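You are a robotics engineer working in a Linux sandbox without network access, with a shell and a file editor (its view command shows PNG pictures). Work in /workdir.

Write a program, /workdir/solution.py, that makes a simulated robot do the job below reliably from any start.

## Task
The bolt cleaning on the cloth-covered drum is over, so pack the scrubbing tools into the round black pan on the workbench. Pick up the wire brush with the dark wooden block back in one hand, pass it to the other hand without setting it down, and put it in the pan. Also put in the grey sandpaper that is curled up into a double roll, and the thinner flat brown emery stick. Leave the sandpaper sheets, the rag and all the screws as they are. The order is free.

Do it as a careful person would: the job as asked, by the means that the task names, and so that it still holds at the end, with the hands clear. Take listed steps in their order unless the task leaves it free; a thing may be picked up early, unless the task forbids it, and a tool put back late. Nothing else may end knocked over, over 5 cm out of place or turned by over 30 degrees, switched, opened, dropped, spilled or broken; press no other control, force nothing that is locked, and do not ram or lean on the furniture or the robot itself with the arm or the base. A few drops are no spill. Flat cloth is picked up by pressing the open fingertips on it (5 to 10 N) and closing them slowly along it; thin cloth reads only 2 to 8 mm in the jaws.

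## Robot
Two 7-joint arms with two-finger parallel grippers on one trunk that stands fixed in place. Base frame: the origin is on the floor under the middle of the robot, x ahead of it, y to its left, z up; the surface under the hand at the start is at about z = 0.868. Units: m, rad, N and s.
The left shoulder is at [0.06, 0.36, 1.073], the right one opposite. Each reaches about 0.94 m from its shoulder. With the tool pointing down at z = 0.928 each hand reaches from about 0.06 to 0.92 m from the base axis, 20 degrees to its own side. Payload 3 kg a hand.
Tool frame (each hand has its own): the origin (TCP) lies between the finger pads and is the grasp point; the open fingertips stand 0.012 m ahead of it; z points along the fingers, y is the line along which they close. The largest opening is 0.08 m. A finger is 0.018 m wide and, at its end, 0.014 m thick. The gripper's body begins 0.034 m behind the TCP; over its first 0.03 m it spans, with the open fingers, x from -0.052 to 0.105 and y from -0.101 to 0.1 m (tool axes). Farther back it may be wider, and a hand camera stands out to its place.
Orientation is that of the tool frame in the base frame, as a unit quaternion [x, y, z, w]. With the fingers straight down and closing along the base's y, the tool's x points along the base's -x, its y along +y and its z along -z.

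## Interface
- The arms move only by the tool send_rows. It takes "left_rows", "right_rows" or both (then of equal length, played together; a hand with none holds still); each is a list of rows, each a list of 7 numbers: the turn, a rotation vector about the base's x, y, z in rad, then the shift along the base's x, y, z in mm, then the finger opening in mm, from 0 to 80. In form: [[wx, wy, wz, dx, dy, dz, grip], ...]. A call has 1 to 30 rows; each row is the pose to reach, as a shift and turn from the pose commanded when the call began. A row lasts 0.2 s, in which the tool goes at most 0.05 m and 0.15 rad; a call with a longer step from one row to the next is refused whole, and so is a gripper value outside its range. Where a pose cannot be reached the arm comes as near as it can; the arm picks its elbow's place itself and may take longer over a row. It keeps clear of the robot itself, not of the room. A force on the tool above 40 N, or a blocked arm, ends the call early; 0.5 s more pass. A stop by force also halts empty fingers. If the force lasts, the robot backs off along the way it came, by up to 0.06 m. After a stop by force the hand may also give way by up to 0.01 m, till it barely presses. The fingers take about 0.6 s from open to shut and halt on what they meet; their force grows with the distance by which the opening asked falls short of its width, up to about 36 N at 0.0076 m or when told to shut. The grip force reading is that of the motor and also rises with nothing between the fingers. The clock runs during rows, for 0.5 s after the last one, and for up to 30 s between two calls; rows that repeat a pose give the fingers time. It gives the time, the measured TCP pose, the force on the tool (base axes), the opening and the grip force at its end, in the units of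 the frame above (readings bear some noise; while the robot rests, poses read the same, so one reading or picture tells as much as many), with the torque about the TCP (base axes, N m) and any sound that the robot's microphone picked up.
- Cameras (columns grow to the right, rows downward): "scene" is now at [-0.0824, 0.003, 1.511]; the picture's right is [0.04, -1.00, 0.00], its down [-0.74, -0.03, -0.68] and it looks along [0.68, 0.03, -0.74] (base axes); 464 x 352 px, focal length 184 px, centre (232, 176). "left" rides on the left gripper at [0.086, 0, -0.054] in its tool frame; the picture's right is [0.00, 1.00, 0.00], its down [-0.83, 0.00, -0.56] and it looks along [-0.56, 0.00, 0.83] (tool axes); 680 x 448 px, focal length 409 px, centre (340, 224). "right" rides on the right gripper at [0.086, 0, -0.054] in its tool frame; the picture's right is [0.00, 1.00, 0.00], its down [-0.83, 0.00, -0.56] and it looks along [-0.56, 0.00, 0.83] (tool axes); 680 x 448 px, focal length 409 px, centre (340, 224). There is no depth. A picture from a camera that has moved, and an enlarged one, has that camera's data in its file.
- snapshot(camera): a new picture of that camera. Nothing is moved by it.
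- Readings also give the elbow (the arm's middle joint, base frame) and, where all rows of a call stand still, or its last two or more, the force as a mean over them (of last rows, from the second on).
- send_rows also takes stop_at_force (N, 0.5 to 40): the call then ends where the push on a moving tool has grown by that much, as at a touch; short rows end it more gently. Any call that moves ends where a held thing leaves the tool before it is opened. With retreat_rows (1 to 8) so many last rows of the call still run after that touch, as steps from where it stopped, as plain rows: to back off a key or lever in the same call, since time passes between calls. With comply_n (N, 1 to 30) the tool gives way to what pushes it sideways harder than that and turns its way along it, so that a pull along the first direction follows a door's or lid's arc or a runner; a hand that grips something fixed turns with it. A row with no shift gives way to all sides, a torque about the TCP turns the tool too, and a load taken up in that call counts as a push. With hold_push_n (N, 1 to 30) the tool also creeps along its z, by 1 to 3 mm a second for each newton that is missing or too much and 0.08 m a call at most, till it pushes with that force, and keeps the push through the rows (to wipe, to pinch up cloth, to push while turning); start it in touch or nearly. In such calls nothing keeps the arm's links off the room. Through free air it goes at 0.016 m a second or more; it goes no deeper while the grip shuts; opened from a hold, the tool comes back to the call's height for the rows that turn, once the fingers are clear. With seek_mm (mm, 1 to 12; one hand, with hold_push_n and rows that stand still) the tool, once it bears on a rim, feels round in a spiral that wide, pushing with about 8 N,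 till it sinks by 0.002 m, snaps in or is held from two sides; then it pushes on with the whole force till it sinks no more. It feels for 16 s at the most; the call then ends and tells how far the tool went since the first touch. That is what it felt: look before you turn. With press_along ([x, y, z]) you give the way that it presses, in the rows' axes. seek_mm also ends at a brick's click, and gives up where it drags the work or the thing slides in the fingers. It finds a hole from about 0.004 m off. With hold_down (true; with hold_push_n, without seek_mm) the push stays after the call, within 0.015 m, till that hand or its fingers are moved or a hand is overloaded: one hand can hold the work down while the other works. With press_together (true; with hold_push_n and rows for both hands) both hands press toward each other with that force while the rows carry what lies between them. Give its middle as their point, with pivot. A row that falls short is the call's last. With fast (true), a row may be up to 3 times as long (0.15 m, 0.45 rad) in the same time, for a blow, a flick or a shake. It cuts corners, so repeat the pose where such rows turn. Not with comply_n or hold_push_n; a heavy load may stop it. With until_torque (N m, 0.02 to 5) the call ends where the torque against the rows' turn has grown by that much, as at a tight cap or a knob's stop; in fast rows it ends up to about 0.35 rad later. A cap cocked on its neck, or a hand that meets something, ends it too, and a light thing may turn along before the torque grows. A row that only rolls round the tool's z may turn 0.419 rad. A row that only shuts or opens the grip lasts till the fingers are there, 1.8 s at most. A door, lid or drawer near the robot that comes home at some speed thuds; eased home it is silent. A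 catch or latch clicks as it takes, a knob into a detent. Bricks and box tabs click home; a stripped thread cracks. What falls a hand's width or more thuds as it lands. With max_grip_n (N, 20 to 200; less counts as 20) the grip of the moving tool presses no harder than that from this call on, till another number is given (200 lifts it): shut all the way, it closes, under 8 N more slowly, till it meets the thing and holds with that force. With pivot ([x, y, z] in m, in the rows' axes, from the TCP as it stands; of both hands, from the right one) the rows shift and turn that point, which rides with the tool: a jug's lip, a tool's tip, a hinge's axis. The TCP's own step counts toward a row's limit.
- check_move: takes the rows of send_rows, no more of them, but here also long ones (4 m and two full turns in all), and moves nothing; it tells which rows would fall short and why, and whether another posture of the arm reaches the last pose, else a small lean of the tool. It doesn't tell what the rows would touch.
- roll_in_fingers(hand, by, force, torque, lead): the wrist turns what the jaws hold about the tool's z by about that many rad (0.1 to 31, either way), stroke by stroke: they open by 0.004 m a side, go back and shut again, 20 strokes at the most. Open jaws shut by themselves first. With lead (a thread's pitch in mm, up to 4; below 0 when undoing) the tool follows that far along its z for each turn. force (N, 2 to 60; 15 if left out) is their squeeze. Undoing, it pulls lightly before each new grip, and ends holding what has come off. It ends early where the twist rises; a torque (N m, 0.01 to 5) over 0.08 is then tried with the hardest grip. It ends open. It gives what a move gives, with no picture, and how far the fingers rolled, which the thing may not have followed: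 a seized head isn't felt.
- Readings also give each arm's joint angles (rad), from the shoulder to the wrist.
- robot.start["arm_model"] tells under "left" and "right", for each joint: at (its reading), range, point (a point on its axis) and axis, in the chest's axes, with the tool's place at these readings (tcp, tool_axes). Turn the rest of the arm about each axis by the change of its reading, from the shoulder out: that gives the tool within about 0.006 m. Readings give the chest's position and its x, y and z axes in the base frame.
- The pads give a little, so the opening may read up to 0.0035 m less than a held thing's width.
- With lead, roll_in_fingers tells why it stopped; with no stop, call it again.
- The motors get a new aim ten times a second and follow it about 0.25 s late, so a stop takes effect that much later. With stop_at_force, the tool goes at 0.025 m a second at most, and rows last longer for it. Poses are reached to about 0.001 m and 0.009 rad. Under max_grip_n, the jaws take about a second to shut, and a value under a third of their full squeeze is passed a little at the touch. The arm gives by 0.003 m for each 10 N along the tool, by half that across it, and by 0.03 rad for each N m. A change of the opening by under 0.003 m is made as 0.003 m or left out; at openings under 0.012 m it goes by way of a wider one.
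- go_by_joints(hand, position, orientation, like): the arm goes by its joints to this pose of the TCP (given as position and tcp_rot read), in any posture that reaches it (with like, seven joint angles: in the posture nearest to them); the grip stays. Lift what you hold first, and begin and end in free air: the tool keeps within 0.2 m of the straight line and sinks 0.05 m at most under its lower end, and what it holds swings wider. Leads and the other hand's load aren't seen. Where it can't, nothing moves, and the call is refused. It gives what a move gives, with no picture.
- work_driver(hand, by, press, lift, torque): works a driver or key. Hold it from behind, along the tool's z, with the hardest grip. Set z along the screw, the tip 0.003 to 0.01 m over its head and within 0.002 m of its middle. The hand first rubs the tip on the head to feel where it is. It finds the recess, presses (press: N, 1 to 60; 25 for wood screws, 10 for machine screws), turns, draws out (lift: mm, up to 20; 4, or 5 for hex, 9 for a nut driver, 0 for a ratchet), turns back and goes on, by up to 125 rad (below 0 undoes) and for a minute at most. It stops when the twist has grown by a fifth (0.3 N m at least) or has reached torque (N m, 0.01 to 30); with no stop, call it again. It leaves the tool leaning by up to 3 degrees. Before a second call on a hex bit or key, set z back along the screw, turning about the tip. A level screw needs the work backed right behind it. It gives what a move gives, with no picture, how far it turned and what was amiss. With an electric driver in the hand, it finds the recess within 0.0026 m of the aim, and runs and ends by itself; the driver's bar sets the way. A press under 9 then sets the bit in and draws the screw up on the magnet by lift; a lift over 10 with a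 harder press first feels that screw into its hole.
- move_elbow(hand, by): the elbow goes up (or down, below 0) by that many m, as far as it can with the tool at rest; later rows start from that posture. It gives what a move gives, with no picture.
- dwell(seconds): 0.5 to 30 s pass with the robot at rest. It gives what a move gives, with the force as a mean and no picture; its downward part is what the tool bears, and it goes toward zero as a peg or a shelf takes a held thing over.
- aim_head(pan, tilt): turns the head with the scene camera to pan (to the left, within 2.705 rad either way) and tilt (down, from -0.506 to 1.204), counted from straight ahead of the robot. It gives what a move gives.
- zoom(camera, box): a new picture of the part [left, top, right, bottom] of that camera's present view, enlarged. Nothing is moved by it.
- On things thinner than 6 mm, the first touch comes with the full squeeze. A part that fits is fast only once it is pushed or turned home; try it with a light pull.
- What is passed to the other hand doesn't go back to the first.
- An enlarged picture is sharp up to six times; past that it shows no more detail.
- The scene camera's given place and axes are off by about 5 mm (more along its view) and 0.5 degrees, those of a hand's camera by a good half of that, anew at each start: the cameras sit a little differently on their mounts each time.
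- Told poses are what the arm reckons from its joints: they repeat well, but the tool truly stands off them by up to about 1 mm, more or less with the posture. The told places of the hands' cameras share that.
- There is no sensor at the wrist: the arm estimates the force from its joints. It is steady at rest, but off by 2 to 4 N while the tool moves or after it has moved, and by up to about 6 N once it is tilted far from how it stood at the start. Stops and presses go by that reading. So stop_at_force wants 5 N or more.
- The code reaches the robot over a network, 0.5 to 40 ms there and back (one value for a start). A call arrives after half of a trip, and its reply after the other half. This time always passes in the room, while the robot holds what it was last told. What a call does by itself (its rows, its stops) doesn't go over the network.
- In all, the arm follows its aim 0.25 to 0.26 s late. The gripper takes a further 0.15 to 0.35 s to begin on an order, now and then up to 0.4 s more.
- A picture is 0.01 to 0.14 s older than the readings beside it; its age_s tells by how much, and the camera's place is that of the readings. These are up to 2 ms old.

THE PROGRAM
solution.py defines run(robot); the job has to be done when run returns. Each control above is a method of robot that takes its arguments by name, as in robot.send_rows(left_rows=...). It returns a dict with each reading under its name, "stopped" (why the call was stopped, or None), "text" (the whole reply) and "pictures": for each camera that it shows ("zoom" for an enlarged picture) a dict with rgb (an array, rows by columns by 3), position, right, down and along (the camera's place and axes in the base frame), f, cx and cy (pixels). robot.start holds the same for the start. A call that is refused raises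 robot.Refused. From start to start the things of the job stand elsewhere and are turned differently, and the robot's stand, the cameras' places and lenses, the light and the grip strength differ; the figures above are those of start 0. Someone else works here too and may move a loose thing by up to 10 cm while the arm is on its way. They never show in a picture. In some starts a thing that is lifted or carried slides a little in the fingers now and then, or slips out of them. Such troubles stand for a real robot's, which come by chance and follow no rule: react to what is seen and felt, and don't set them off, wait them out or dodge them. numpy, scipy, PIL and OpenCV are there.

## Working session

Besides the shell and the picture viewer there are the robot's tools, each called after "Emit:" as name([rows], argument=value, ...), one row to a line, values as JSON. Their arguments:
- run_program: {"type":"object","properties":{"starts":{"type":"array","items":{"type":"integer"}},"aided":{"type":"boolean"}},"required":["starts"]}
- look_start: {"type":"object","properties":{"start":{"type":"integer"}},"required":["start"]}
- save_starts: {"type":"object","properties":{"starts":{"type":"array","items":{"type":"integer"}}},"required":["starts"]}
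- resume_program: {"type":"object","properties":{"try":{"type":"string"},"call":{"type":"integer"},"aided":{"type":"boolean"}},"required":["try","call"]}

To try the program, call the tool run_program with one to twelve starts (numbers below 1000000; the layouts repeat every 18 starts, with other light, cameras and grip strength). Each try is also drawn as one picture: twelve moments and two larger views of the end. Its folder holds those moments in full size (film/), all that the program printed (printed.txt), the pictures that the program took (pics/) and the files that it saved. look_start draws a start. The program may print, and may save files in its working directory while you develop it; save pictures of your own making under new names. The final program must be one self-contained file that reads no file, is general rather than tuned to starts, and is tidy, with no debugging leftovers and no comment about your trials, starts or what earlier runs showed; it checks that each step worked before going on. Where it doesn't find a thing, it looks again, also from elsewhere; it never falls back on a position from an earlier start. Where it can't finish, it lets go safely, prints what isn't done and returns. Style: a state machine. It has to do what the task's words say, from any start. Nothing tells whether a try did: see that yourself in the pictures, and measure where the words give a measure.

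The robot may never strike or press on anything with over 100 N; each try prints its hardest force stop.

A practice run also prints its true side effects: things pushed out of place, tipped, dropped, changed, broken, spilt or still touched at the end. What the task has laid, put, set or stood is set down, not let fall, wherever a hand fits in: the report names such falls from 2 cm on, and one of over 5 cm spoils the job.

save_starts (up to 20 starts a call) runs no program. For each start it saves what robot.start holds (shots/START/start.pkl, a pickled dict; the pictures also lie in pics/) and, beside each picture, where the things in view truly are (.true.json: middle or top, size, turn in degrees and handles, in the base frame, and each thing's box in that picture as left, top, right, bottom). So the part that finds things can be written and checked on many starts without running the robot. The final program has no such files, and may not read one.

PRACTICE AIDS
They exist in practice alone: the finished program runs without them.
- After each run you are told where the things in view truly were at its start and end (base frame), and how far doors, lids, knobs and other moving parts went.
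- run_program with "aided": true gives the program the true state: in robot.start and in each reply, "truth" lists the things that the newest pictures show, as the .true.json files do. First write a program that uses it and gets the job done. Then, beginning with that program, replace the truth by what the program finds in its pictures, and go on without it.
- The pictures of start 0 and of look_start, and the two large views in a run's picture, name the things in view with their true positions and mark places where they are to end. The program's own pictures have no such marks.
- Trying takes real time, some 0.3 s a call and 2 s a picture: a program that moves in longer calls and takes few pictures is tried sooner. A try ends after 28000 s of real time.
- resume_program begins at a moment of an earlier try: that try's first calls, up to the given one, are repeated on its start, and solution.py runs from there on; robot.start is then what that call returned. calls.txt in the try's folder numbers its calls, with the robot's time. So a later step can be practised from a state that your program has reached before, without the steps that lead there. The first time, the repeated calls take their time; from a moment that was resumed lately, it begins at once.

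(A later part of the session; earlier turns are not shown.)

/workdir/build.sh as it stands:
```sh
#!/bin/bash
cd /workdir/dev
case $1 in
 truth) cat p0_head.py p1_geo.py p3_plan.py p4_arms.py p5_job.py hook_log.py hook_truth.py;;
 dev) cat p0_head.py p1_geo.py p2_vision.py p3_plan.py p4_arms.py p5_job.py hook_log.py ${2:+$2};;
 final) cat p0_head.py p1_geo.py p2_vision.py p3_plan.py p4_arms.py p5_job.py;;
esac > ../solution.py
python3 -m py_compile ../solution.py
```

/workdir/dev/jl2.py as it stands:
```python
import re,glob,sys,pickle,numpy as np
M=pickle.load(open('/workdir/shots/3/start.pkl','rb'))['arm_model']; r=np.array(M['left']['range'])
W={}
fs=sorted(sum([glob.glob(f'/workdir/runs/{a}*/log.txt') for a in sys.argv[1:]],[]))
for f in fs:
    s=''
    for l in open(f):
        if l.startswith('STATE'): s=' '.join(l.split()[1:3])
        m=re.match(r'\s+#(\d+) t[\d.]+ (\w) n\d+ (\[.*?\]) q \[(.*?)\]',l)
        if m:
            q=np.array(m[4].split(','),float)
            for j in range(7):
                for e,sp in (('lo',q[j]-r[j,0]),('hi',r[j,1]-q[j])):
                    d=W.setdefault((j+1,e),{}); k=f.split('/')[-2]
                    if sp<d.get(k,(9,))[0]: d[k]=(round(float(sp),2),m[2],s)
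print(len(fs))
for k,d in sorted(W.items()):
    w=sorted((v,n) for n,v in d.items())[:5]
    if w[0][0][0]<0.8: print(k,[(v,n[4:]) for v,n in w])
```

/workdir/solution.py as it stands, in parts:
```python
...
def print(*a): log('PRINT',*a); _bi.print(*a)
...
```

Emit:
run_program(starts=[1016,368,397,387,372,377,376,402], aided=true)

```text
start 1016: the program ran to its end; ended at 138 s after 76 calls; force stops 0; side effects: none; picture: runs/040_start1016/film.png
truly, at the start (base frame, m): wire brush middle [0.677, -0.347, 0.893], turned 2.0 degrees; black drain pan middle [0.766, -0.031, 0.901], turned -167.0 degrees; curled sandpaper roll middle [0.519, -0.227, 0.877], turned -143.0 degrees; rolled emery stick middle [0.665, -0.236, 0.874], turned 176.0 degrees; pan head screw middle [0.379, -0.496, 0.88], turned 29.0 degrees; hex bolt middle [0.448, -0.483, 0.873], turned -178.0 degrees; red trim screw middle [0.367, -0.458, 0.873], turned 107.0 degrees; long bolt middle [0.386, -0.482, 0.873], turned 37.0 degrees; flange bolt middle [0.363, -0.474, 0.876], turned 59.0 degrees; flange bolt middle [0.428, -0.5, 0.873], turned -98.0 degrees; hex bolt middle [0.472, -0.472, 0.872], turned 36.0 degrees; long bolt middle [0.463, -0.477, 0.872], turned -152.0 degrees; pan head screw middle [0.38, -0.484, 0.872], turned 47.0 degrees; flange bolt middle [0.434, -0.53, 0.877], turned 33.0 degrees; pan head screw middle [0.459, -0.505, 0.875], turned 96.0 degrees; flange bolt middle [0.401, -0.504, 0.873], turned 129.0 degrees
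truly, at the end (base frame, m): wire brush middle [0.766, -0.019, 0.901], turned 8.0 degrees; black drain pan middle [0.768, -0.031, 0.901], turned -166.0 degrees; curled sandpaper roll middle [0.783, -0.075, 0.884], turned 17.0 degrees; rolled emery stick middle [0.784, -0.088, 0.877], turned -164.0 degrees; polish tin lid middle [0.669, 0.335, 0.889], turned 87.0 degrees; steel wash pan middle [0.747, 0.466, 0.898], turned 87.0 degrees; grey polishing rag middle [0.561, -0.397, 0.881], its own corners [[0.574, -0.456, 0.871], [0.618, -0.382, 0.873], [0.512, -0.377, 0.873], [0.53, -0.435, 0.878]], 100% lying open; worn grey sandpaper middle [0.613, -0.451, 0.869], its own corners [[0.685, -0.456, 0.869], [0.663, -0.393, 0.869], [0.547, -0.449, 0.869], [0.557, -0.504, 0.869]], 100% lying open; cast alloy bracket middle [0.559, -0.353, 0.878], turned 145.0 degrees; grease tin lid middle [0.646, 0.211, 0.889], turned 87.0 degrees; grey sandpaper strip middle [0.699, -0.524, 0.869], its own corners [[0.759, -0.53, 0.874], [0.736, -0.482, 0.869], [0.639, -0.521, 0.869], [0.661, -0.564, 0.869]], 100% lying open; grease tin middle [0.646, 0.211, 0.878], turned 87.0 degrees; tan sandpaper strip middle [0.709, -0.548, 0.869], its own corners [[0.747, -0.548, 0.872], [0.742, -0.518, 0.869], [0.667, -0.547, 0.869], [0.678, -0.578, 0.869]], 100% lying open; printed cover cloth middle [0.516, -0.428, 0.87], its own corners [[0.733, -0.643, 0.868], [0.751, -0.239, 0.868], [0.281, -0.234, 0.825], [0.316, -0.655, 0.834]], 95% lying open; orange fine sandpaper middle [0.502, -0.411, 0.872], its own corners [[0.545, -0.444, 0.869], [0.534, -0.36, 0.869], [0.471, -0.36, 0.888], [0.494, -0.493, 0.872]], 100% lying open; long bolt middle [0.656, -0.573, 0.874], turned 22.0 degrees
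The emery stick is in the pan.
The sandpaper roll is in the pan.
The wire brush is in the pan.

start 368: the program ran to its end; ended at 143 s after 77 calls; force stops 0; side effects: none; picture: runs/040_start368/film.png
truly, at the start (base frame, m): wire brush middle [0.677, -0.347, 0.893], turned 2.0 degrees; black drain pan middle [0.766, -0.031, 0.901], turned -167.0 degrees; curled sandpaper roll middle [0.519, -0.227, 0.877], turned -143.0 degrees; rolled emery stick middle [0.665, -0.236, 0.874], turned 176.0 degrees; grease tin lid middle [0.646, 0.211, 0.889], turned 87.0 degrees; orange fine sandpaper middle [0.502, -0.411, 0.872], its own corners [[0.545, -0.444, 0.869], [0.534, -0.36, 0.869], [0.471, -0.36, 0.888], [0.494, -0.493, 0.872]], 100% lying open; fairing screw middle [0.381, -0.283, 0.876], turned 87.0 degrees; flange bolt middle [0.519, -0.349, 0.874], turned 162.0 degrees; red trim screw middle [0.367, -0.458, 0.873], turned 107.0 degrees; grease tin middle [0.646, 0.211, 0.878], turned 87.0 degrees; pan head screw middle [0.379, -0.496, 0.88], turned 29.0 degrees; hex bolt middle [0.472, -0.472, 0.872], turned 36.0 degrees; long bolt middle [0.386, -0.482, 0.873], turned 37.0 degrees; hex bolt middle [0.448, -0.483, 0.873], turned -178.0 degrees; long bolt middle [0.463, -0.477, 0.872], turned -152.0 degrees; printed cover cloth middle [0.516, -0.428, 0.87], its own corners [[0.733, -0.643, 0.868], [0.751, -0.239, 0.869], [0.281, -0.234, 0.825], [0.316, -0.655, 0.834]], 95% lying open
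truly, at the end (base frame, m): wire brush middle [0.766, -0.021, 0.901], turned 7.0 degrees; black drain pan middle [0.768, -0.032, 0.901], turned -166.0 degrees; curled sandpaper roll middle [0.781, -0.073, 0.885], turned -165.0 degrees; rolled emery stick middle [0.786, -0.086, 0.877], turned -164.0 degrees; polish tin lid middle [0.669, 0.335, 0.889], turned 87.0 degrees; polish tin middle [0.669, 0.335, 0.878], turned 87.0 degrees; steel wash pan middle [0.747, 0.466, 0.898], turned 87.0 degrees; grey polishing rag middle [0.561, -0.397, 0.881], its own corners [[0.574, -0.456, 0.871], [0.618, -0.382, 0.874], [0.512, -0.377, 0.873], [0.53, -0.435, 0.878]], 100% lying open; worn grey sandpaper middle [0.613, -0.451, 0.869], its own corners [[0.685, -0.456, 0.869], [0.663, -0.393, 0.869], [0.547, -0.449, 0.869], [0.557, -0.504, 0.869]], 100% lying open; cast alloy bracket middle [0.559, -0.353, 0.878], turned 145.0 degrees; grease tin lid middle [0.646, 0.211, 0.889], turned 87.0 degrees; grey sandpaper strip middle [0.699, -0.524, 0.869], its own corners [[0.759, -0.53, 0.874], [0.736, -0.482, 0.869], [0.639, -0.521, 0.869], [0.661, -0.564, 0.869]], 100% lying open; grease tin middle [0.646, 0.211, 0.878], turned 87.0 degrees; tan sandpaper strip middle [0.709, -0.548, 0.869], its own corners [[0.747, -0.548, 0.872], [0.742, -0.518, 0.869], [0.667, -0.547, 0.869], [0.678, -0.578, 0.869]], 100% lying open; printed cover cloth middle [0.516, -0.428, 0.87], its own corners [[0.733, -0.643, 0.868], [0.752, -0.237, 0.87], [0.281, -0.234, 0.825], [0.316, -0.655, 0.834]], 95% lying open; orange fine sandpaper middle [0.502, -0.411, 0.872], its own corners [[0.545, -0.444, 0.869], [0.534, -0.36, 0.869], [0.471, -0.36, 0.888], [0.494, -0.493, 0.872]], 100% lying open
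The emery stick is in the pan.
The sandpaper roll is in the pan.
The wire brush is in the pan.

start 397: the program ran to its end; ended at 159 s after 83 calls; force stops 0; side effects: none; picture: runs/040_start397/film.png
truly, at the start (base frame, m): wire brush middle [0.731, -0.246, 0.893], turned 6.0 degrees; black drain pan middle [0.84, 0.109, 0.901], turned 85.0 degrees; curled sandpaper roll middle [0.511, -0.16, 0.878], turned -56.0 degrees; rolled emery stick middle [0.713, -0.137, 0.874], turned 180.0 degrees; pan head screw middle [0.523, -0.419, 0.875], turned 99.0 degrees; flange bolt middle [0.501, -0.445, 0.877], turned 37.0 degrees; hex bolt middle [0.512, -0.397, 0.873], turned -174.0 degrees; long bolt middle [0.526, -0.39, 0.872], turned -149.0 degrees; hex bolt middle [0.535, -0.384, 0.872], turned 39.0 degrees; pan head screw middle [0.545, -0.406, 0.872], turned 45.0 degrees; pan head screw middle [0.511, -0.437, 0.875], turned -172.0 degrees; pan head screw middle [0.527, -0.426, 0.872], turned 157.0 degrees; flange bolt middle [0.493, -0.415, 0.873], turned -94.0 degrees; long bolt middle [0.501, -0.424, 0.872], turned -99.0 degrees; clip nut middle [0.543, -0.425, 0.871], turned 138.0 degrees; pan head screw middle [0.53, -0.444, 0.872], turned 131.0 degrees
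truly, at the end (base frame, m): wire brush middle [0.843, 0.118, 0.899], turned -5.0 degrees; black drain pan middle [0.842, 0.108, 0.901], turned 85.0 degrees; curled sandpaper roll middle [0.832, 0.063, 0.881], turned -12.0 degrees; rolled emery stick middle [0.855, 0.159, 0.877], turned 165.0 degrees; polish tin lid middle [0.68, 0.434, 0.889], turned 90.0 degrees; polish tin middle [0.68, 0.434, 0.878], turned 90.0 degrees; worn grey sandpaper middle [0.674, -0.354, 0.869], its own corners [[0.747, -0.355, 0.869], [0.721, -0.294, 0.869], [0.609, -0.357, 0.869], [0.621, -0.411, 0.869]], 100% lying open; grey polishing rag middle [0.619, -0.304, 0.881], its own corners [[0.635, -0.362, 0.871], [0.675, -0.285, 0.873], [0.569, -0.287, 0.873], [0.59, -0.344, 0.878]], 100% lying open; square screw tub middle [0.626, -0.486, 0.898], turned 95.0 degrees; grease tin lid middle [0.665, 0.309, 0.889], turned 90.0 degrees; long bolt middle [0.725, -0.474, 0.874], turned 26.0 degrees; grey sandpaper strip middle [0.764, -0.422, 0.869], its own corners [[0.824, -0.424, 0.874], [0.799, -0.378, 0.869], [0.704, -0.423, 0.869], [0.73, -0.464, 0.869]], 100% lying open; steel wash pan middle [0.749, 0.569, 0.898], turned 90.0 degrees; grease tin middle [0.665, 0.309, 0.878], turned 90.0 degrees; printed cover cloth middle [0.576, -0.338, 0.87], its own corners [[0.806, -0.538, 0.868], [0.799, -0.133, 0.869], [0.329, -0.159, 0.826], [0.391, -0.577, 0.834]], 95% lying open; tan sandpaper strip middle [0.776, -0.445, 0.869], its own corners [[0.814, -0.443, 0.872], [0.807, -0.413, 0.869], [0.734, -0.447, 0.869], [0.747, -0.477, 0.869]], 100% lying open
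The emery stick is in the pan.
The sandpaper roll is in the pan.
The wire brush is in the pan.

start 387: the program ran to its end; ended at 164 s after 85 calls; force stops 0; side effects: none; picture: runs/040_start387/film.png
truly, at the start (base frame, m): wire brush middle [0.728, -0.251, 0.893], turned 2.0 degrees; black drain pan middle [0.824, 0.03, 0.901], turned 156.0 degrees; curled sandpaper roll middle [0.537, -0.127, 0.877], turned -54.0 degrees; rolled emery stick middle [0.718, -0.14, 0.874], turned 175.0 degrees; grey polishing rag middle [0.612, -0.3, 0.881], its own corners [[0.623, -0.359, 0.871], [0.669, -0.285, 0.875], [0.563, -0.279, 0.873], [0.579, -0.337, 0.878]], 99% lying open; threaded rod middle [0.593, -0.315, 0.871], turned 18.0 degrees; orange fine sandpaper middle [0.552, -0.313, 0.872], its own corners [[0.595, -0.347, 0.869], [0.585, -0.263, 0.869], [0.522, -0.262, 0.888], [0.543, -0.395, 0.872]], 100% lying open; printed cover cloth middle [0.566, -0.33, 0.87], its own corners [[0.78, -0.548, 0.868], [0.804, -0.144, 0.869], [0.333, -0.134, 0.825], [0.363, -0.555, 0.834]], 95% lying open; cast alloy bracket middle [0.61, -0.256, 0.878], turned 144.0 degrees; flange bolt middle [0.57, -0.251, 0.874], turned 161.0 degrees; worn grey sandpaper middle [0.663, -0.354, 0.869], its own corners [[0.735, -0.36, 0.869], [0.714, -0.297, 0.869], [0.597, -0.352, 0.869], [0.606, -0.407, 0.869]], 100% lying open; square screw tub middle [0.605, -0.482, 0.898], turned 91.0 degrees; yellow paper scrap middle [0.615, -0.224, 0.869], its own corners [[0.619, -0.239, 0.869], [0.632, -0.225, 0.869], [0.61, -0.21, 0.869], [0.602, -0.222, 0.869]], 100% lying open; long bolt middle [0.704, -0.477, 0.874], turned 22.0 degrees; grease tin lid middle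 [0.705, 0.307, 0.889], turned 86.0 degrees; grey sandpaper strip middle [0.747, -0.429, 0.869], its own corners [[0.807, -0.435, 0.874], [0.785, -0.387, 0.869], [0.688, -0.425, 0.869], [0.71, -0.468, 0.869]], 100% lying open
truly, at the end (base frame, m): wire brush middle [0.827, 0.039, 0.899], turned -10.0 degrees; black drain pan middle [0.825, 0.03, 0.901], turned 157.0 degrees; curled sandpaper roll middle [0.812, -0.013, 0.881], turned -17.0 degrees; rolled emery stick middle [0.84, 0.076, 0.877], turned 162.0 degrees; polish tin lid middle [0.729, 0.431, 0.889], turned 86.0 degrees; grease tin lid middle [0.705, 0.307, 0.889], turned 86.0 degrees; polish tin middle [0.729, 0.431, 0.878], turned 86.0 degrees; grease tin middle [0.705, 0.307, 0.878], turned 86.0 degrees; worn grey sandpaper middle [0.663, -0.354, 0.869], its own corners [[0.735, -0.36, 0.869], [0.714, -0.297, 0.869], [0.597, -0.352, 0.869], [0.606, -0.407, 0.869]], 100% lying open; grey polishing rag middle [0.612, -0.3, 0.881], its own corners [[0.623, -0.359, 0.871], [0.669, -0.285, 0.873], [0.563, -0.279, 0.873], [0.579, -0.337, 0.878]], 100% lying open; square screw tub middle [0.605, -0.482, 0.898], turned 91.0 degrees; long bolt middle [0.704, -0.477, 0.874], turned 22.0 degrees; grey sandpaper strip middle [0.748, -0.429, 0.869], its own corners [[0.807, -0.435, 0.873], [0.785, -0.387, 0.869], [0.688, -0.425, 0.869], [0.71, -0.468, 0.869]], 100% lying open; tan sandpaper strip middle [0.757, -0.453, 0.869], its own corners [[0.795, -0.453, 0.872], [0.791, -0.423, 0.869], [0.716, -0.451, 0.869], [0.726, -0.482, 0.869]], 100% lying open; printed cover cloth middle [0.566, -0.33, 0.87], its own corners [[0.78, -0.548, 0.868], [0.804, -0.143, 0.868], [0.333, -0.134, 0.826], [0.363, -0.555, 0.834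]], 95% lying open; cast alloy bracket middle [0.61, -0.256, 0.878], turned 144.0 degrees
The emery stick is in the pan.
The sandpaper roll is in the pan.
The wire brush is in the pan.

start 372: the program ran to its end; ended at 154 s after 79 calls; force stops 0; side effects: none; picture: runs/040_start372/film.png
truly, at the start (base frame, m): wire brush middle [0.748, -0.229, 0.893], turned 5.0 degrees; black drain pan middle [0.877, 0.064, 0.901], turned 127.0 degrees; curled sandpaper roll middle [0.537, -0.131, 0.877], turned -140.0 degrees; rolled emery stick middle [0.732, -0.119, 0.874], turned 178.0 degrees; orange fine sandpaper middle [0.576, -0.301, 0.872], its own corners [[0.621, -0.332, 0.869], [0.607, -0.249, 0.869], [0.544, -0.251, 0.888], [0.572, -0.383, 0.872]], 100% lying open; hex bolt middle [0.549, -0.362, 0.872], turned 38.0 degrees; hex bolt middle [0.526, -0.375, 0.873], turned -175.0 degrees; long bolt middle [0.54, -0.369, 0.872], turned -150.0 degrees; flange bolt middle [0.591, -0.238, 0.874], turned 165.0 degrees; long bolt middle [0.464, -0.377, 0.873], turned 40.0 degrees; printed cover cloth middle [0.591, -0.317, 0.87], its own corners [[0.818, -0.522, 0.868], [0.818, -0.118, 0.869], [0.348, -0.134, 0.825], [0.402, -0.553, 0.834]], 95% lying open; flange bolt middle [0.507, -0.392, 0.873], turned -96.0 degrees; pan head screw middle [0.537, -0.397, 0.875], turned 98.0 degrees; grey polishing rag middle [0.635, -0.284, 0.881], its own corners [[0.65, -0.342, 0.871], [0.691, -0.266, 0.875], [0.585, -0.266, 0.873], [0.605, -0.323, 0.878]], 99% lying open; pan head screw middle [0.559, -0.385, 0.872], turned 44.0 degrees; flange bolt middle [0.48, -0.398, 0.873], turned 132.0 degrees
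truly, at the end (base frame, m): wire brush middle [0.881, 0.073, 0.9], turned -15.0 degrees; black drain pan middle [0.878, 0.063, 0.901], turned 128.0 degrees; curled sandpaper roll middle [0.871, 0.017, 0.88], turned 171.0 degrees; rolled emery stick middle [0.892, 0.107, 0.877], turned 165.0 degrees; grease tin lid middle [0.694, 0.327, 0.889], turned 89.0 degrees; polish tin lid middle [0.711, 0.452, 0.889], turned 89.0 degrees; square screw tub middle [0.639, -0.467, 0.898], turned 94.0 degrees; worn grey sandpaper middle [0.689, -0.335, 0.869], its own corners [[0.762, -0.337, 0.869], [0.737, -0.276, 0.869], [0.624, -0.337, 0.869], [0.635, -0.391, 0.869]], 100% lying open; grey polishing rag middle [0.635, -0.284, 0.881], its own corners [[0.65, -0.342, 0.871], [0.691, -0.266, 0.873], [0.585, -0.266, 0.873], [0.605, -0.323, 0.878]], 100% lying open; long bolt middle [0.738, -0.456, 0.874], turned 25.0 degrees; grey sandpaper strip middle [0.778, -0.405, 0.869], its own corners [[0.838, -0.408, 0.874], [0.814, -0.362, 0.869], [0.718, -0.405, 0.869], [0.742, -0.447, 0.869]], 100% lying open; printed cover cloth middle [0.591, -0.317, 0.87], its own corners [[0.818, -0.522, 0.868], [0.819, -0.117, 0.869], [0.348, -0.134, 0.825], [0.402, -0.553, 0.834]], 95% lying open; tan sandpaper strip middle [0.789, -0.428, 0.869], its own corners [[0.827, -0.427, 0.872], [0.821, -0.397, 0.869], [0.748, -0.43, 0.869], [0.76, -0.46, 0.869]], 100% lying open; nylon chain guide middle [0.798, 0.314, 0.877], turned 169.0 degrees; orange fine sandpaper middle [0.576, -0.301, 0.872], its own corners [[0.621, -0.332, 0.869], [0.607, -0.249, 0.869], [0.544, -0.251, 0.888], [0.572, -0.383, 0.872]], 100% lying open; cast alloy bracket middle [0.631, -0.24, 0.878], turned 147.0 degrees
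The emery stick is in the pan.
The sandpaper roll is in the pan.
The wire brush is in the pan.

start 377: the program ran to its end; ended at 167 s after 97 calls; force stops 0; side effects: none; picture: runs/040_start377/film.png
truly, at the start (base frame, m): wire brush middle [0.826, -0.335, 0.893], turned 4.0 degrees; black drain pan middle [0.801, 0.014, 0.901], turned 88.0 degrees; curled sandpaper roll middle [0.524, -0.375, 0.877], turned 0.0 degrees; rolled emery stick middle [0.811, -0.225, 0.874], turned 177.0 degrees; brake pad pin middle [0.485, -0.425, 0.872], turned 156.0 degrees; fairing screw middle [0.496, -0.455, 0.875], turned 86.0 degrees; fairing screw middle [0.46, -0.493, 0.874], turned -142.0 degrees; red trim screw middle [0.519, -0.454, 0.873], turned 108.0 degrees; fairing screw middle [0.498, -0.476, 0.876], turned 95.0 degrees; flange bolt middle [0.515, -0.47, 0.876], turned 60.0 degrees; pan head screw middle [0.514, -0.481, 0.878], turned -132.0 degrees; flange bolt middle [0.512, -0.479, 0.874], turned 123.0 degrees; flange bolt middle [0.498, -0.494, 0.874], turned -104.0 degrees; pan head screw middle [0.49, -0.503, 0.872], turned -61.0 degrees; fairing screw middle [0.528, -0.279, 0.876], turned 88.0 degrees; flange bolt middle [0.477, -0.513, 0.874], turned -126.0 degrees
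truly, at the end (base frame, m): wire brush middle [0.802, 0.024, 0.9], turned -15.0 degrees; black drain pan middle [0.799, 0.011, 0.901], turned 89.0 degrees; curled sandpaper roll middle [0.815, 0.06, 0.89], turned -17.0 degrees; rolled emery stick middle [0.821, 0.054, 0.877], turned 158.0 degrees; grey polishing rag middle [0.712, -0.388, 0.881], its own corners [[0.726, -0.447, 0.871], [0.768, -0.371, 0.873], [0.662, -0.37, 0.873], [0.681, -0.427, 0.878]], 100% lying open; cast alloy bracket middle [0.708, -0.344, 0.878], turned 146.0 degrees; flange bolt middle [0.668, -0.341, 0.874], turned 164.0 degrees; threaded rod middle [0.693, -0.404, 0.871], turned 32.0 degrees; orange fine sandpaper middle [0.653, -0.404, 0.872], its own corners [[0.697, -0.436, 0.869], [0.684, -0.352, 0.869], [0.621, -0.353, 0.888], [0.647, -0.486, 0.872]], 100% lying open; printed cover cloth middle [0.667, -0.421, 0.87], its own corners [[0.89, -0.629, 0.868], [0.898, -0.224, 0.868], [0.427, -0.233, 0.825], [0.473, -0.653, 0.834]], 95% lying open; polish tin lid middle [0.8, 0.347, 0.889], turned 88.0 degrees; yellow paper scrap middle [0.713, -0.312, 0.869], its own corners [[0.717, -0.327, 0.869], [0.729, -0.313, 0.869], [0.706, -0.298, 0.869], [0.699, -0.31, 0.869]], 100% lying open; hex bolt middle [0.625, -0.465, 0.872], turned 37.0 degrees; long bolt middle [0.615, -0.471, 0.872], turned -151.0 degrees; worn grey sandpaper middle [0.765, -0.44, 0.869], its own corners [[0.837, -0.444, 0.869], [0.813, -0.382, 0.869], [0.699, -0.441, 0.869], [0.71, -0.495, 0.869]], 100% lying open; polish tin middle [0.8, 0.347, 0.878], turned 88.0 degrees
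The emery stick is in the pan.
The sandpaper roll is in the pan.
The wire brush is in the pan.

start 376: the program ran to its end; ended at 149 s after 79 calls; force stops 0; side effects: none; picture: runs/040_start376/film.png
truly, at the start (base frame, m): wire brush middle [0.759, -0.254, 0.893], turned 5.0 degrees; black drain pan middle [0.81, 0.055, 0.901], turned -112.0 degrees; curled sandpaper roll middle [0.534, -0.179, 0.877], turned 122.0 degrees; rolled emery stick middle [0.743, -0.144, 0.874], turned 178.0 degrees; grease tin lid middle [0.707, 0.303, 0.889], turned 89.0 degrees; grease tin middle [0.707, 0.303, 0.878], turned 89.0 degrees; flange bolt middle [0.523, -0.446, 0.877], turned 35.0 degrees; pan head screw middle [0.497, -0.455, 0.88], turned 87.0 degrees; pan head screw middle [0.467, -0.414, 0.88], turned 31.0 degrees; pan head screw middle [0.502, -0.457, 0.876], turned -33.0 degrees; pan head screw middle [0.534, -0.439, 0.875], turned -173.0 degrees; flange bolt middle [0.516, -0.416, 0.873], turned -96.0 degrees; pan head screw middle [0.546, -0.421, 0.875], turned 98.0 degrees; long bolt middle [0.483, -0.439, 0.876], turned 107.0 degrees; flange bolt middle [0.508, -0.439, 0.873], turned -97.0 degrees; long bolt middle [0.524, -0.425, 0.872], turned -100.0 degrees
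truly, at the end (base frame, m): wire brush middle [0.814, 0.069, 0.899], turned -8.0 degrees; black drain pan middle [0.812, 0.054, 0.901], turned -112.0 degrees; curled sandpaper roll middle [0.8, 0.009, 0.88], turned 165.0 degrees; rolled emery stick middle [0.835, 0.103, 0.877], turned 162.0 degrees; polish tin lid middle [0.725, 0.428, 0.889], turned 89.0 degrees; grease tin lid middle [0.707, 0.303, 0.889], turned 89.0 degrees; polish tin middle [0.725, 0.428, 0.878], turned 89.0 degrees; grey polishing rag middle [0.645, -0.309, 0.881], its own corners [[0.66, -0.367, 0.871], [0.701, -0.291, 0.874], [0.595, -0.29, 0.873], [0.615, -0.347, 0.878]], 100% lying open; worn grey sandpaper middle [0.699, -0.36, 0.869], its own corners [[0.771, -0.362, 0.869], [0.747, -0.301, 0.869], [0.633, -0.361, 0.869], [0.644, -0.415, 0.869]], 100% lying open; square screw tub middle [0.648, -0.491, 0.898], turned 94.0 degrees; grease tin middle [0.707, 0.303, 0.878], turned 89.0 degrees; printed cover cloth middle [0.601, -0.341, 0.87], its own corners [[0.826, -0.547, 0.868], [0.83, -0.142, 0.869], [0.359, -0.156, 0.825], [0.41, -0.576, 0.834]], 95% lying open; orange fine sandpaper middle [0.586, -0.324, 0.872], its own corners [[0.631, -0.356, 0.869], [0.617, -0.273, 0.869], [0.554, -0.275, 0.888], [0.581, -0.407, 0.872]], 100% lying open; long bolt middle [0.747, -0.481, 0.874], turned 25.0 degrees; cast alloy bracket middle [0.641, -0.265, 0.878], turned 147.0 degrees; grey sandpaper strip middle [0.787, -0.43, 0.869], its own corners [[0.847, -0.434, 0.874], [0.823, -0.387, 0.869], [0.727, -0.429, 0.869], [0.751, -0.471, 0.869]], 100% lying open
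The emery stick is in the pan.
The sandpaper roll is in the pan.
The wire brush is in the pan.

start 402: the program ran to its end; ended at 143 s after 79 calls; force stops 0; side effects: none; picture: runs/040_start402/film.png
truly, at the start (base frame, m): wire brush middle [0.708, -0.206, 0.893], turned 11.0 degrees; black drain pan middle [0.825, 0.113, 0.901], turned -69.0 degrees; curled sandpaper roll middle [0.544, -0.119, 0.877], turned 117.0 degrees; rolled emery stick middle [0.681, -0.098, 0.874], turned -176.0 degrees; flange bolt middle [0.552, -0.23, 0.874], turned 170.0 degrees; cast alloy bracket middle [0.593, -0.229, 0.878], turned 153.0 degrees; orange fine sandpaper middle [0.544, -0.294, 0.872], its own corners [[0.592, -0.321, 0.869], [0.569, -0.239, 0.869], [0.507, -0.248, 0.888], [0.548, -0.376, 0.872]], 100% lying open; grey polishing rag middle [0.601, -0.272, 0.881], its own corners [[0.621, -0.328, 0.871], [0.655, -0.249, 0.875], [0.55, -0.259, 0.873], [0.575, -0.313, 0.878]], 99% lying open; threaded rod middle [0.584, -0.289, 0.871], turned 27.0 degrees; printed cover cloth middle [0.56, -0.309, 0.87], its own corners [[0.806, -0.491, 0.868], [0.766, -0.088, 0.869], [0.3, -0.15, 0.825], [0.395, -0.562, 0.834]], 95% lying open; yellow paper scrap middle [0.593, -0.196, 0.869], its own corners [[0.599, -0.21, 0.869], [0.609, -0.195, 0.869], [0.585, -0.183, 0.869], [0.579, -0.196, 0.869]], 100% lying open; hex bolt middle [0.523, -0.358, 0.872], turned 44.0 degrees; long bolt middle [0.514, -0.365, 0.872], turned -144.0 degrees; hex bolt middle [0.501, -0.373, 0.873], turned -170.0 degrees; pan head screw middle [0.535, -0.38, 0.872], turned 49.0 degrees; pan head screw middle [0.514, -0.394, 0.875], turned 104.0 degrees
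truly, at the end (base frame, m): wire brush middle [0.822, 0.105, 0.902], turned -178.0 degrees; black drain pan middle [0.821, 0.115, 0.901], turned -69.0 degrees; curled sandpaper roll middle [0.824, 0.158, 0.884], turned 174.0 degrees; rolled emery stick middle [0.828, 0.174, 0.877], turned 173.0 degrees; polish tin lid middle [0.604, 0.468, 0.889], turned 95.0 degrees; square screw tub middle [0.622, -0.452, 0.898], turned 99.0 degrees; polish tin middle [0.604, 0.468, 0.878], turned 95.0 degrees; long bolt middle [0.72, -0.433, 0.874], turned 30.0 degrees; worn grey sandpaper middle [0.66, -0.317, 0.869], its own corners [[0.732, -0.312, 0.869], [0.701, -0.254, 0.869], [0.595, -0.325, 0.869], [0.611, -0.378, 0.869]], 100% lying open; grey sandpaper strip middle [0.755, -0.378, 0.869], its own corners [[0.815, -0.376, 0.874], [0.786, -0.332, 0.869], [0.695, -0.384, 0.869], [0.723, -0.423, 0.869]], 100% lying open; grease tin lid middle [0.6, 0.343, 0.889], turned 95.0 degrees; tan sandpaper strip middle [0.768, -0.4, 0.869], its own corners [[0.806, -0.395, 0.872], [0.797, -0.366, 0.869], [0.727, -0.406, 0.869], [0.742, -0.434, 0.869]], 100% lying open; nylon chain guide middle [0.704, 0.339, 0.877], turned 175.0 degrees; grey polishing rag middle [0.601, -0.272, 0.881], its own corners [[0.621, -0.328, 0.871], [0.655, -0.248, 0.873], [0.55, -0.259, 0.873], [0.575, -0.313, 0.878]], 100% lying open; alloy brake lever middle [0.805, 0.442, 0.874], turned 103.0 degrees; grease tin middle [0.6, 0.343, 0.878], turned 95.0 degrees
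The emery stick is in the pan.
The sandpaper roll is in the pan.
The wire brush is in the pan.
```

```bash
cd /workdir && python3 dev/jl2.py 040; grep -c "out of reach" runs/040*/log.txt | tr '\n' ' '; echo; python3 dev/elb.py 040 | cut -c1-200; ./build.sh final && python3 - <<'EOF'
import ast,re
s=open('/workdir/solution.py').read()
print(len(s.splitlines()),'lines; longest',max(map(len,s.splitlines())))
t=ast.parse(s)
names=[n.name for n in ast.walk(t) if isinstance(n,(ast.FunctionDef,ast.ClassDef))]+[x.id for n in t.body if isinstance(n,ast.Assign) for tt in n.targets for x in ast.walk(tt) if isinstance(x,ast.Name)]
print('unused',[n for n in set(names) if len(re.findall(r'\b'+n+r'\b',s))<2])
print(re.findall(r'.*(?:\bopen\(|truth|imwrite|pickle|debug|trial).*',s))
EOF
md5sum solution.py; mkdir -p tmp/v041 && cp solution.py dev/p?_*.py tmp/v041/; diff tmp/v036/solution.py solution.py
```

```text
8
(2, 'hi') [((0.53, 'l', 'SET_DOWN sandpaper'), 'start372'), ((0.63, 'l', 'GRASP emery'), 'start397'), ((0.63, 'r', 'SET_DOWN sandpaper'), 'start377'), ((0.73, 'l', 'SET_DOWN emery'), 'start402'), ((0.73, 'l', 'SET_DOWN sandpaper'), 'start376')]
(4, 'hi') [((0.34, 'l', 'SHOW wire'), 'start372'), ((0.44, 'l', 'SHOW wire'), 'start387'), ((0.44, 'l', 'SHOW wire'), 'start397'), ((0.44, 'r', 'LIFT sandpaper'), 'start368'), ((0.44, 'r', 'LIFT sandpaper'), 'start377')]
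(4, 'lo') [((0.6, 'l', 'SHOW wire'), 'start397'), ((0.7, 'l', 'SHOW wire'), 'start1016'), ((0.7, 'l', 'SHOW wire'), 'start368'), ((0.7, 'l', 'SHOW wire'), 'start376'), ((0.7, 'l', 'SHOW wire'), 'start387')]
(5, 'hi') [((0.56, 'l', 'SHOW wire'), 'start372'), ((0.56, 'l', 'SHOW wire'), 'start387'), ((0.56, 'l', 'SHOW wire'), 'start397'), ((0.66, 'l', 'PASS wire'), 'start377'), ((0.66, 'l', 'SHOW wire'), 'start1016')]
(6, 'hi') [((0.72, 'r', 'PASS wire'), 'start1016'), ((1.02, 'r', 'PASS wire'), 'start368'), ((1.02, 'r', 'PASS wire'), 'start372'), ((1.02, 'r', 'PASS wire'), 'start377'), ((1.02, 'r', 'PASS wire'), 'start387')]
(6, 'lo') [((0.78, 'r', 'APPROACH wire'), 'start1016'), ((0.78, 'r', 'APPROACH wire'), 'start368'), ((0.88, 'r', 'APPROACH wire'), 'start372'), ((0.88, 'r', 'APPROACH wire'), 'start376'), ((0.88, 'r', 'APPROACH wire'), 'start387')]
(7, 'lo') [((0.35, 'r', 'LIFT wire'), 'start1016'), ((0.45, 'l', 'APPROACH sandpaper'), 'start376'), ((0.45, 'l', 'LIFT sandpaper'), 'start397'), ((0.45, 'r', 'APPROACH wire'), 'start368'), ((0.55, 'l', 'SET_DOWN sandpaper'), 'start387')]
runs/040_start1016/log.txt:0 runs/040_start368/log.txt:0 runs/040_start372/log.txt:0 runs/040_start376/log.txt:0 runs/040_start377/log.txt:0 runs/040_start387/log.txt:0 runs/040_start397/log.txt:0 runs/040_start402/log.txt:0 
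040_start1016 8 l elbow 0.20,0.36 gbj j3 0.2 gbj wristy 0.38 gbj 2 low 1.050 | r elbow 0.22,0.41 gbj j3 -1.0 gbj wristy 0.64 gbj 2 low 0.946
040_start368 8 l elbow 0.20,0.36 gbj j3 0.3 PASS wristy 0.38 gbj 2 low 1.050 | r elbow 0.21,0.43 PASS j3 -0.8 APPROACH wristy 0.64 gbj 3 low 0.960
040_start372 12 l elbow 0.20,0.37 gbj j3 0.7 CARRY wristy 0.39 gbj 3 low 1.040 | r elbow 0.27,0.42 PASS j3 0.3 APPROACH wristy 0.56 gbj 3 low 0.961
040_start376 16 l elbow 0.20,0.37 gbj j3 0.6 INSPECT wristy 0.38 gbj 3 low 1.044 | r elbow 0.25,0.43 PASS j3 0.4 LIFT wristy 0.57 gbj 3 low 0.963
040_start377 17 l elbow 0.02,0.39 gbj j3 0.3 PASS wristy 0.38 gbj 2 low 1.044 | r elbow 0.22,0.41 gbj j3 -0.6 PASS wristy 0.58 gbj 2 low 0.959
040_start387 9 l elbow 0.20,0.37 gbj j3 0.6 INSPECT wristy 0.38 gbj 4 low 1.047 | r elbow 0.29,0.43 gbj j3 0.3 APPROACH wristy 0.55 gbj 3 low 0.964
040_start397 1 l elbow 0.20,0.38 gbj j3 0.6 gbj wristy 0.43 gbj 4 low 1.044 | r elbow 0.29,0.43 gbj j3 0.3 APPROACH wristy 0.54 gbj 3 low 0.964
040_start402 6 l elbow 0.20,0.38 gbj j3 0.5 LIFT wristy 0.44 gbj 3 low 1.042 | r elbow 0.31,0.46 PASS j3 0.3 PASS wristy 0.56 gbj 3 low 0.965
1732 lines; longest 118
unused []
[]
5daac9bdc2801a3623f2fc6e77412a17  solution.py
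181c181
<     """The shoulder-to-wrist distance and the last joint's angle of an elbow-up arm."""
---
>     """The shoulder-to-wrist distance, the last joint's angle and the forearm's roll of an elbow-up arm."""
193c193,194
<     return stretch, TWIST_MIDDLE + wrap(twist - TWIST_MIDDLE)
---
>     roll = np.arccos(np.clip(dot(unit(np.cross(UP, line)), unit(np.cross(forearm, z))), -1, 1))
>     return stretch, TWIST_MIDDLE + wrap(twist - TWIST_MIDDLE), roll
209c210
<     stretch, twist = posture(hand, poses)
---
>     stretch, twist, roll = posture(hand, poses)
211,212c212,214
<     cost = excess(stretch, 0.685, 0.015) + excess(-stretch, -0.36, 0.04) + excess(-spare, -0.5, 0.2)
<     return np.where((stretch > 0.714) | (spare < 0.1), np.inf, cost)
---
>     cost = (excess(stretch, 0.685, 0.015) + excess(-stretch, -0.36, 0.04) + excess(-spare, -0.5, 0.2)
>             + excess(roll, 2.0, 0.15))
>     return np.where((stretch > 0.714) | (spare < 0.1) | (roll > 2.4), np.inf, cost)
675a678
> EASIEST_MEETING = np.array([0.65, 0.0])
1065c1068
< def plan_meeting(holds, wanted_xy, pan_xy):
---
> def plan_meeting(holds, wanted_xy, pan_xy, misses):
1067c1070,1073
<     The nearer to the robot it has to be, the farther it is from the pan, so that it stays over the drum."""
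---
> 
>     The nearer to the robot it has to be, the farther it is from the pan, so that it stays over the drum.
>     For each meeting that a hand has missed, the aim goes halfway to where both arms reach best."""
>     wanted_xy = EASIEST_MEETING + (wanted_xy - EASIEST_MEETING) / 2 ** misses
1336a1343
>         self.missed_meetings = 0
1365a1373,1375
>             if state in (State.SHOW, State.PASS) and isinstance(trouble, OutOfReach):
>                 self.missed_meetings += 1
>                 self.trip.meeting = None
1576a1587
>             self.park(watcher)
1579c1590
<             trip.meeting = plan_meeting(holds, wanted_xy, self.scene.pan)
---
>             trip.meeting = plan_meeting(holds, wanted_xy, self.scene.pan, self.missed_meetings)
```

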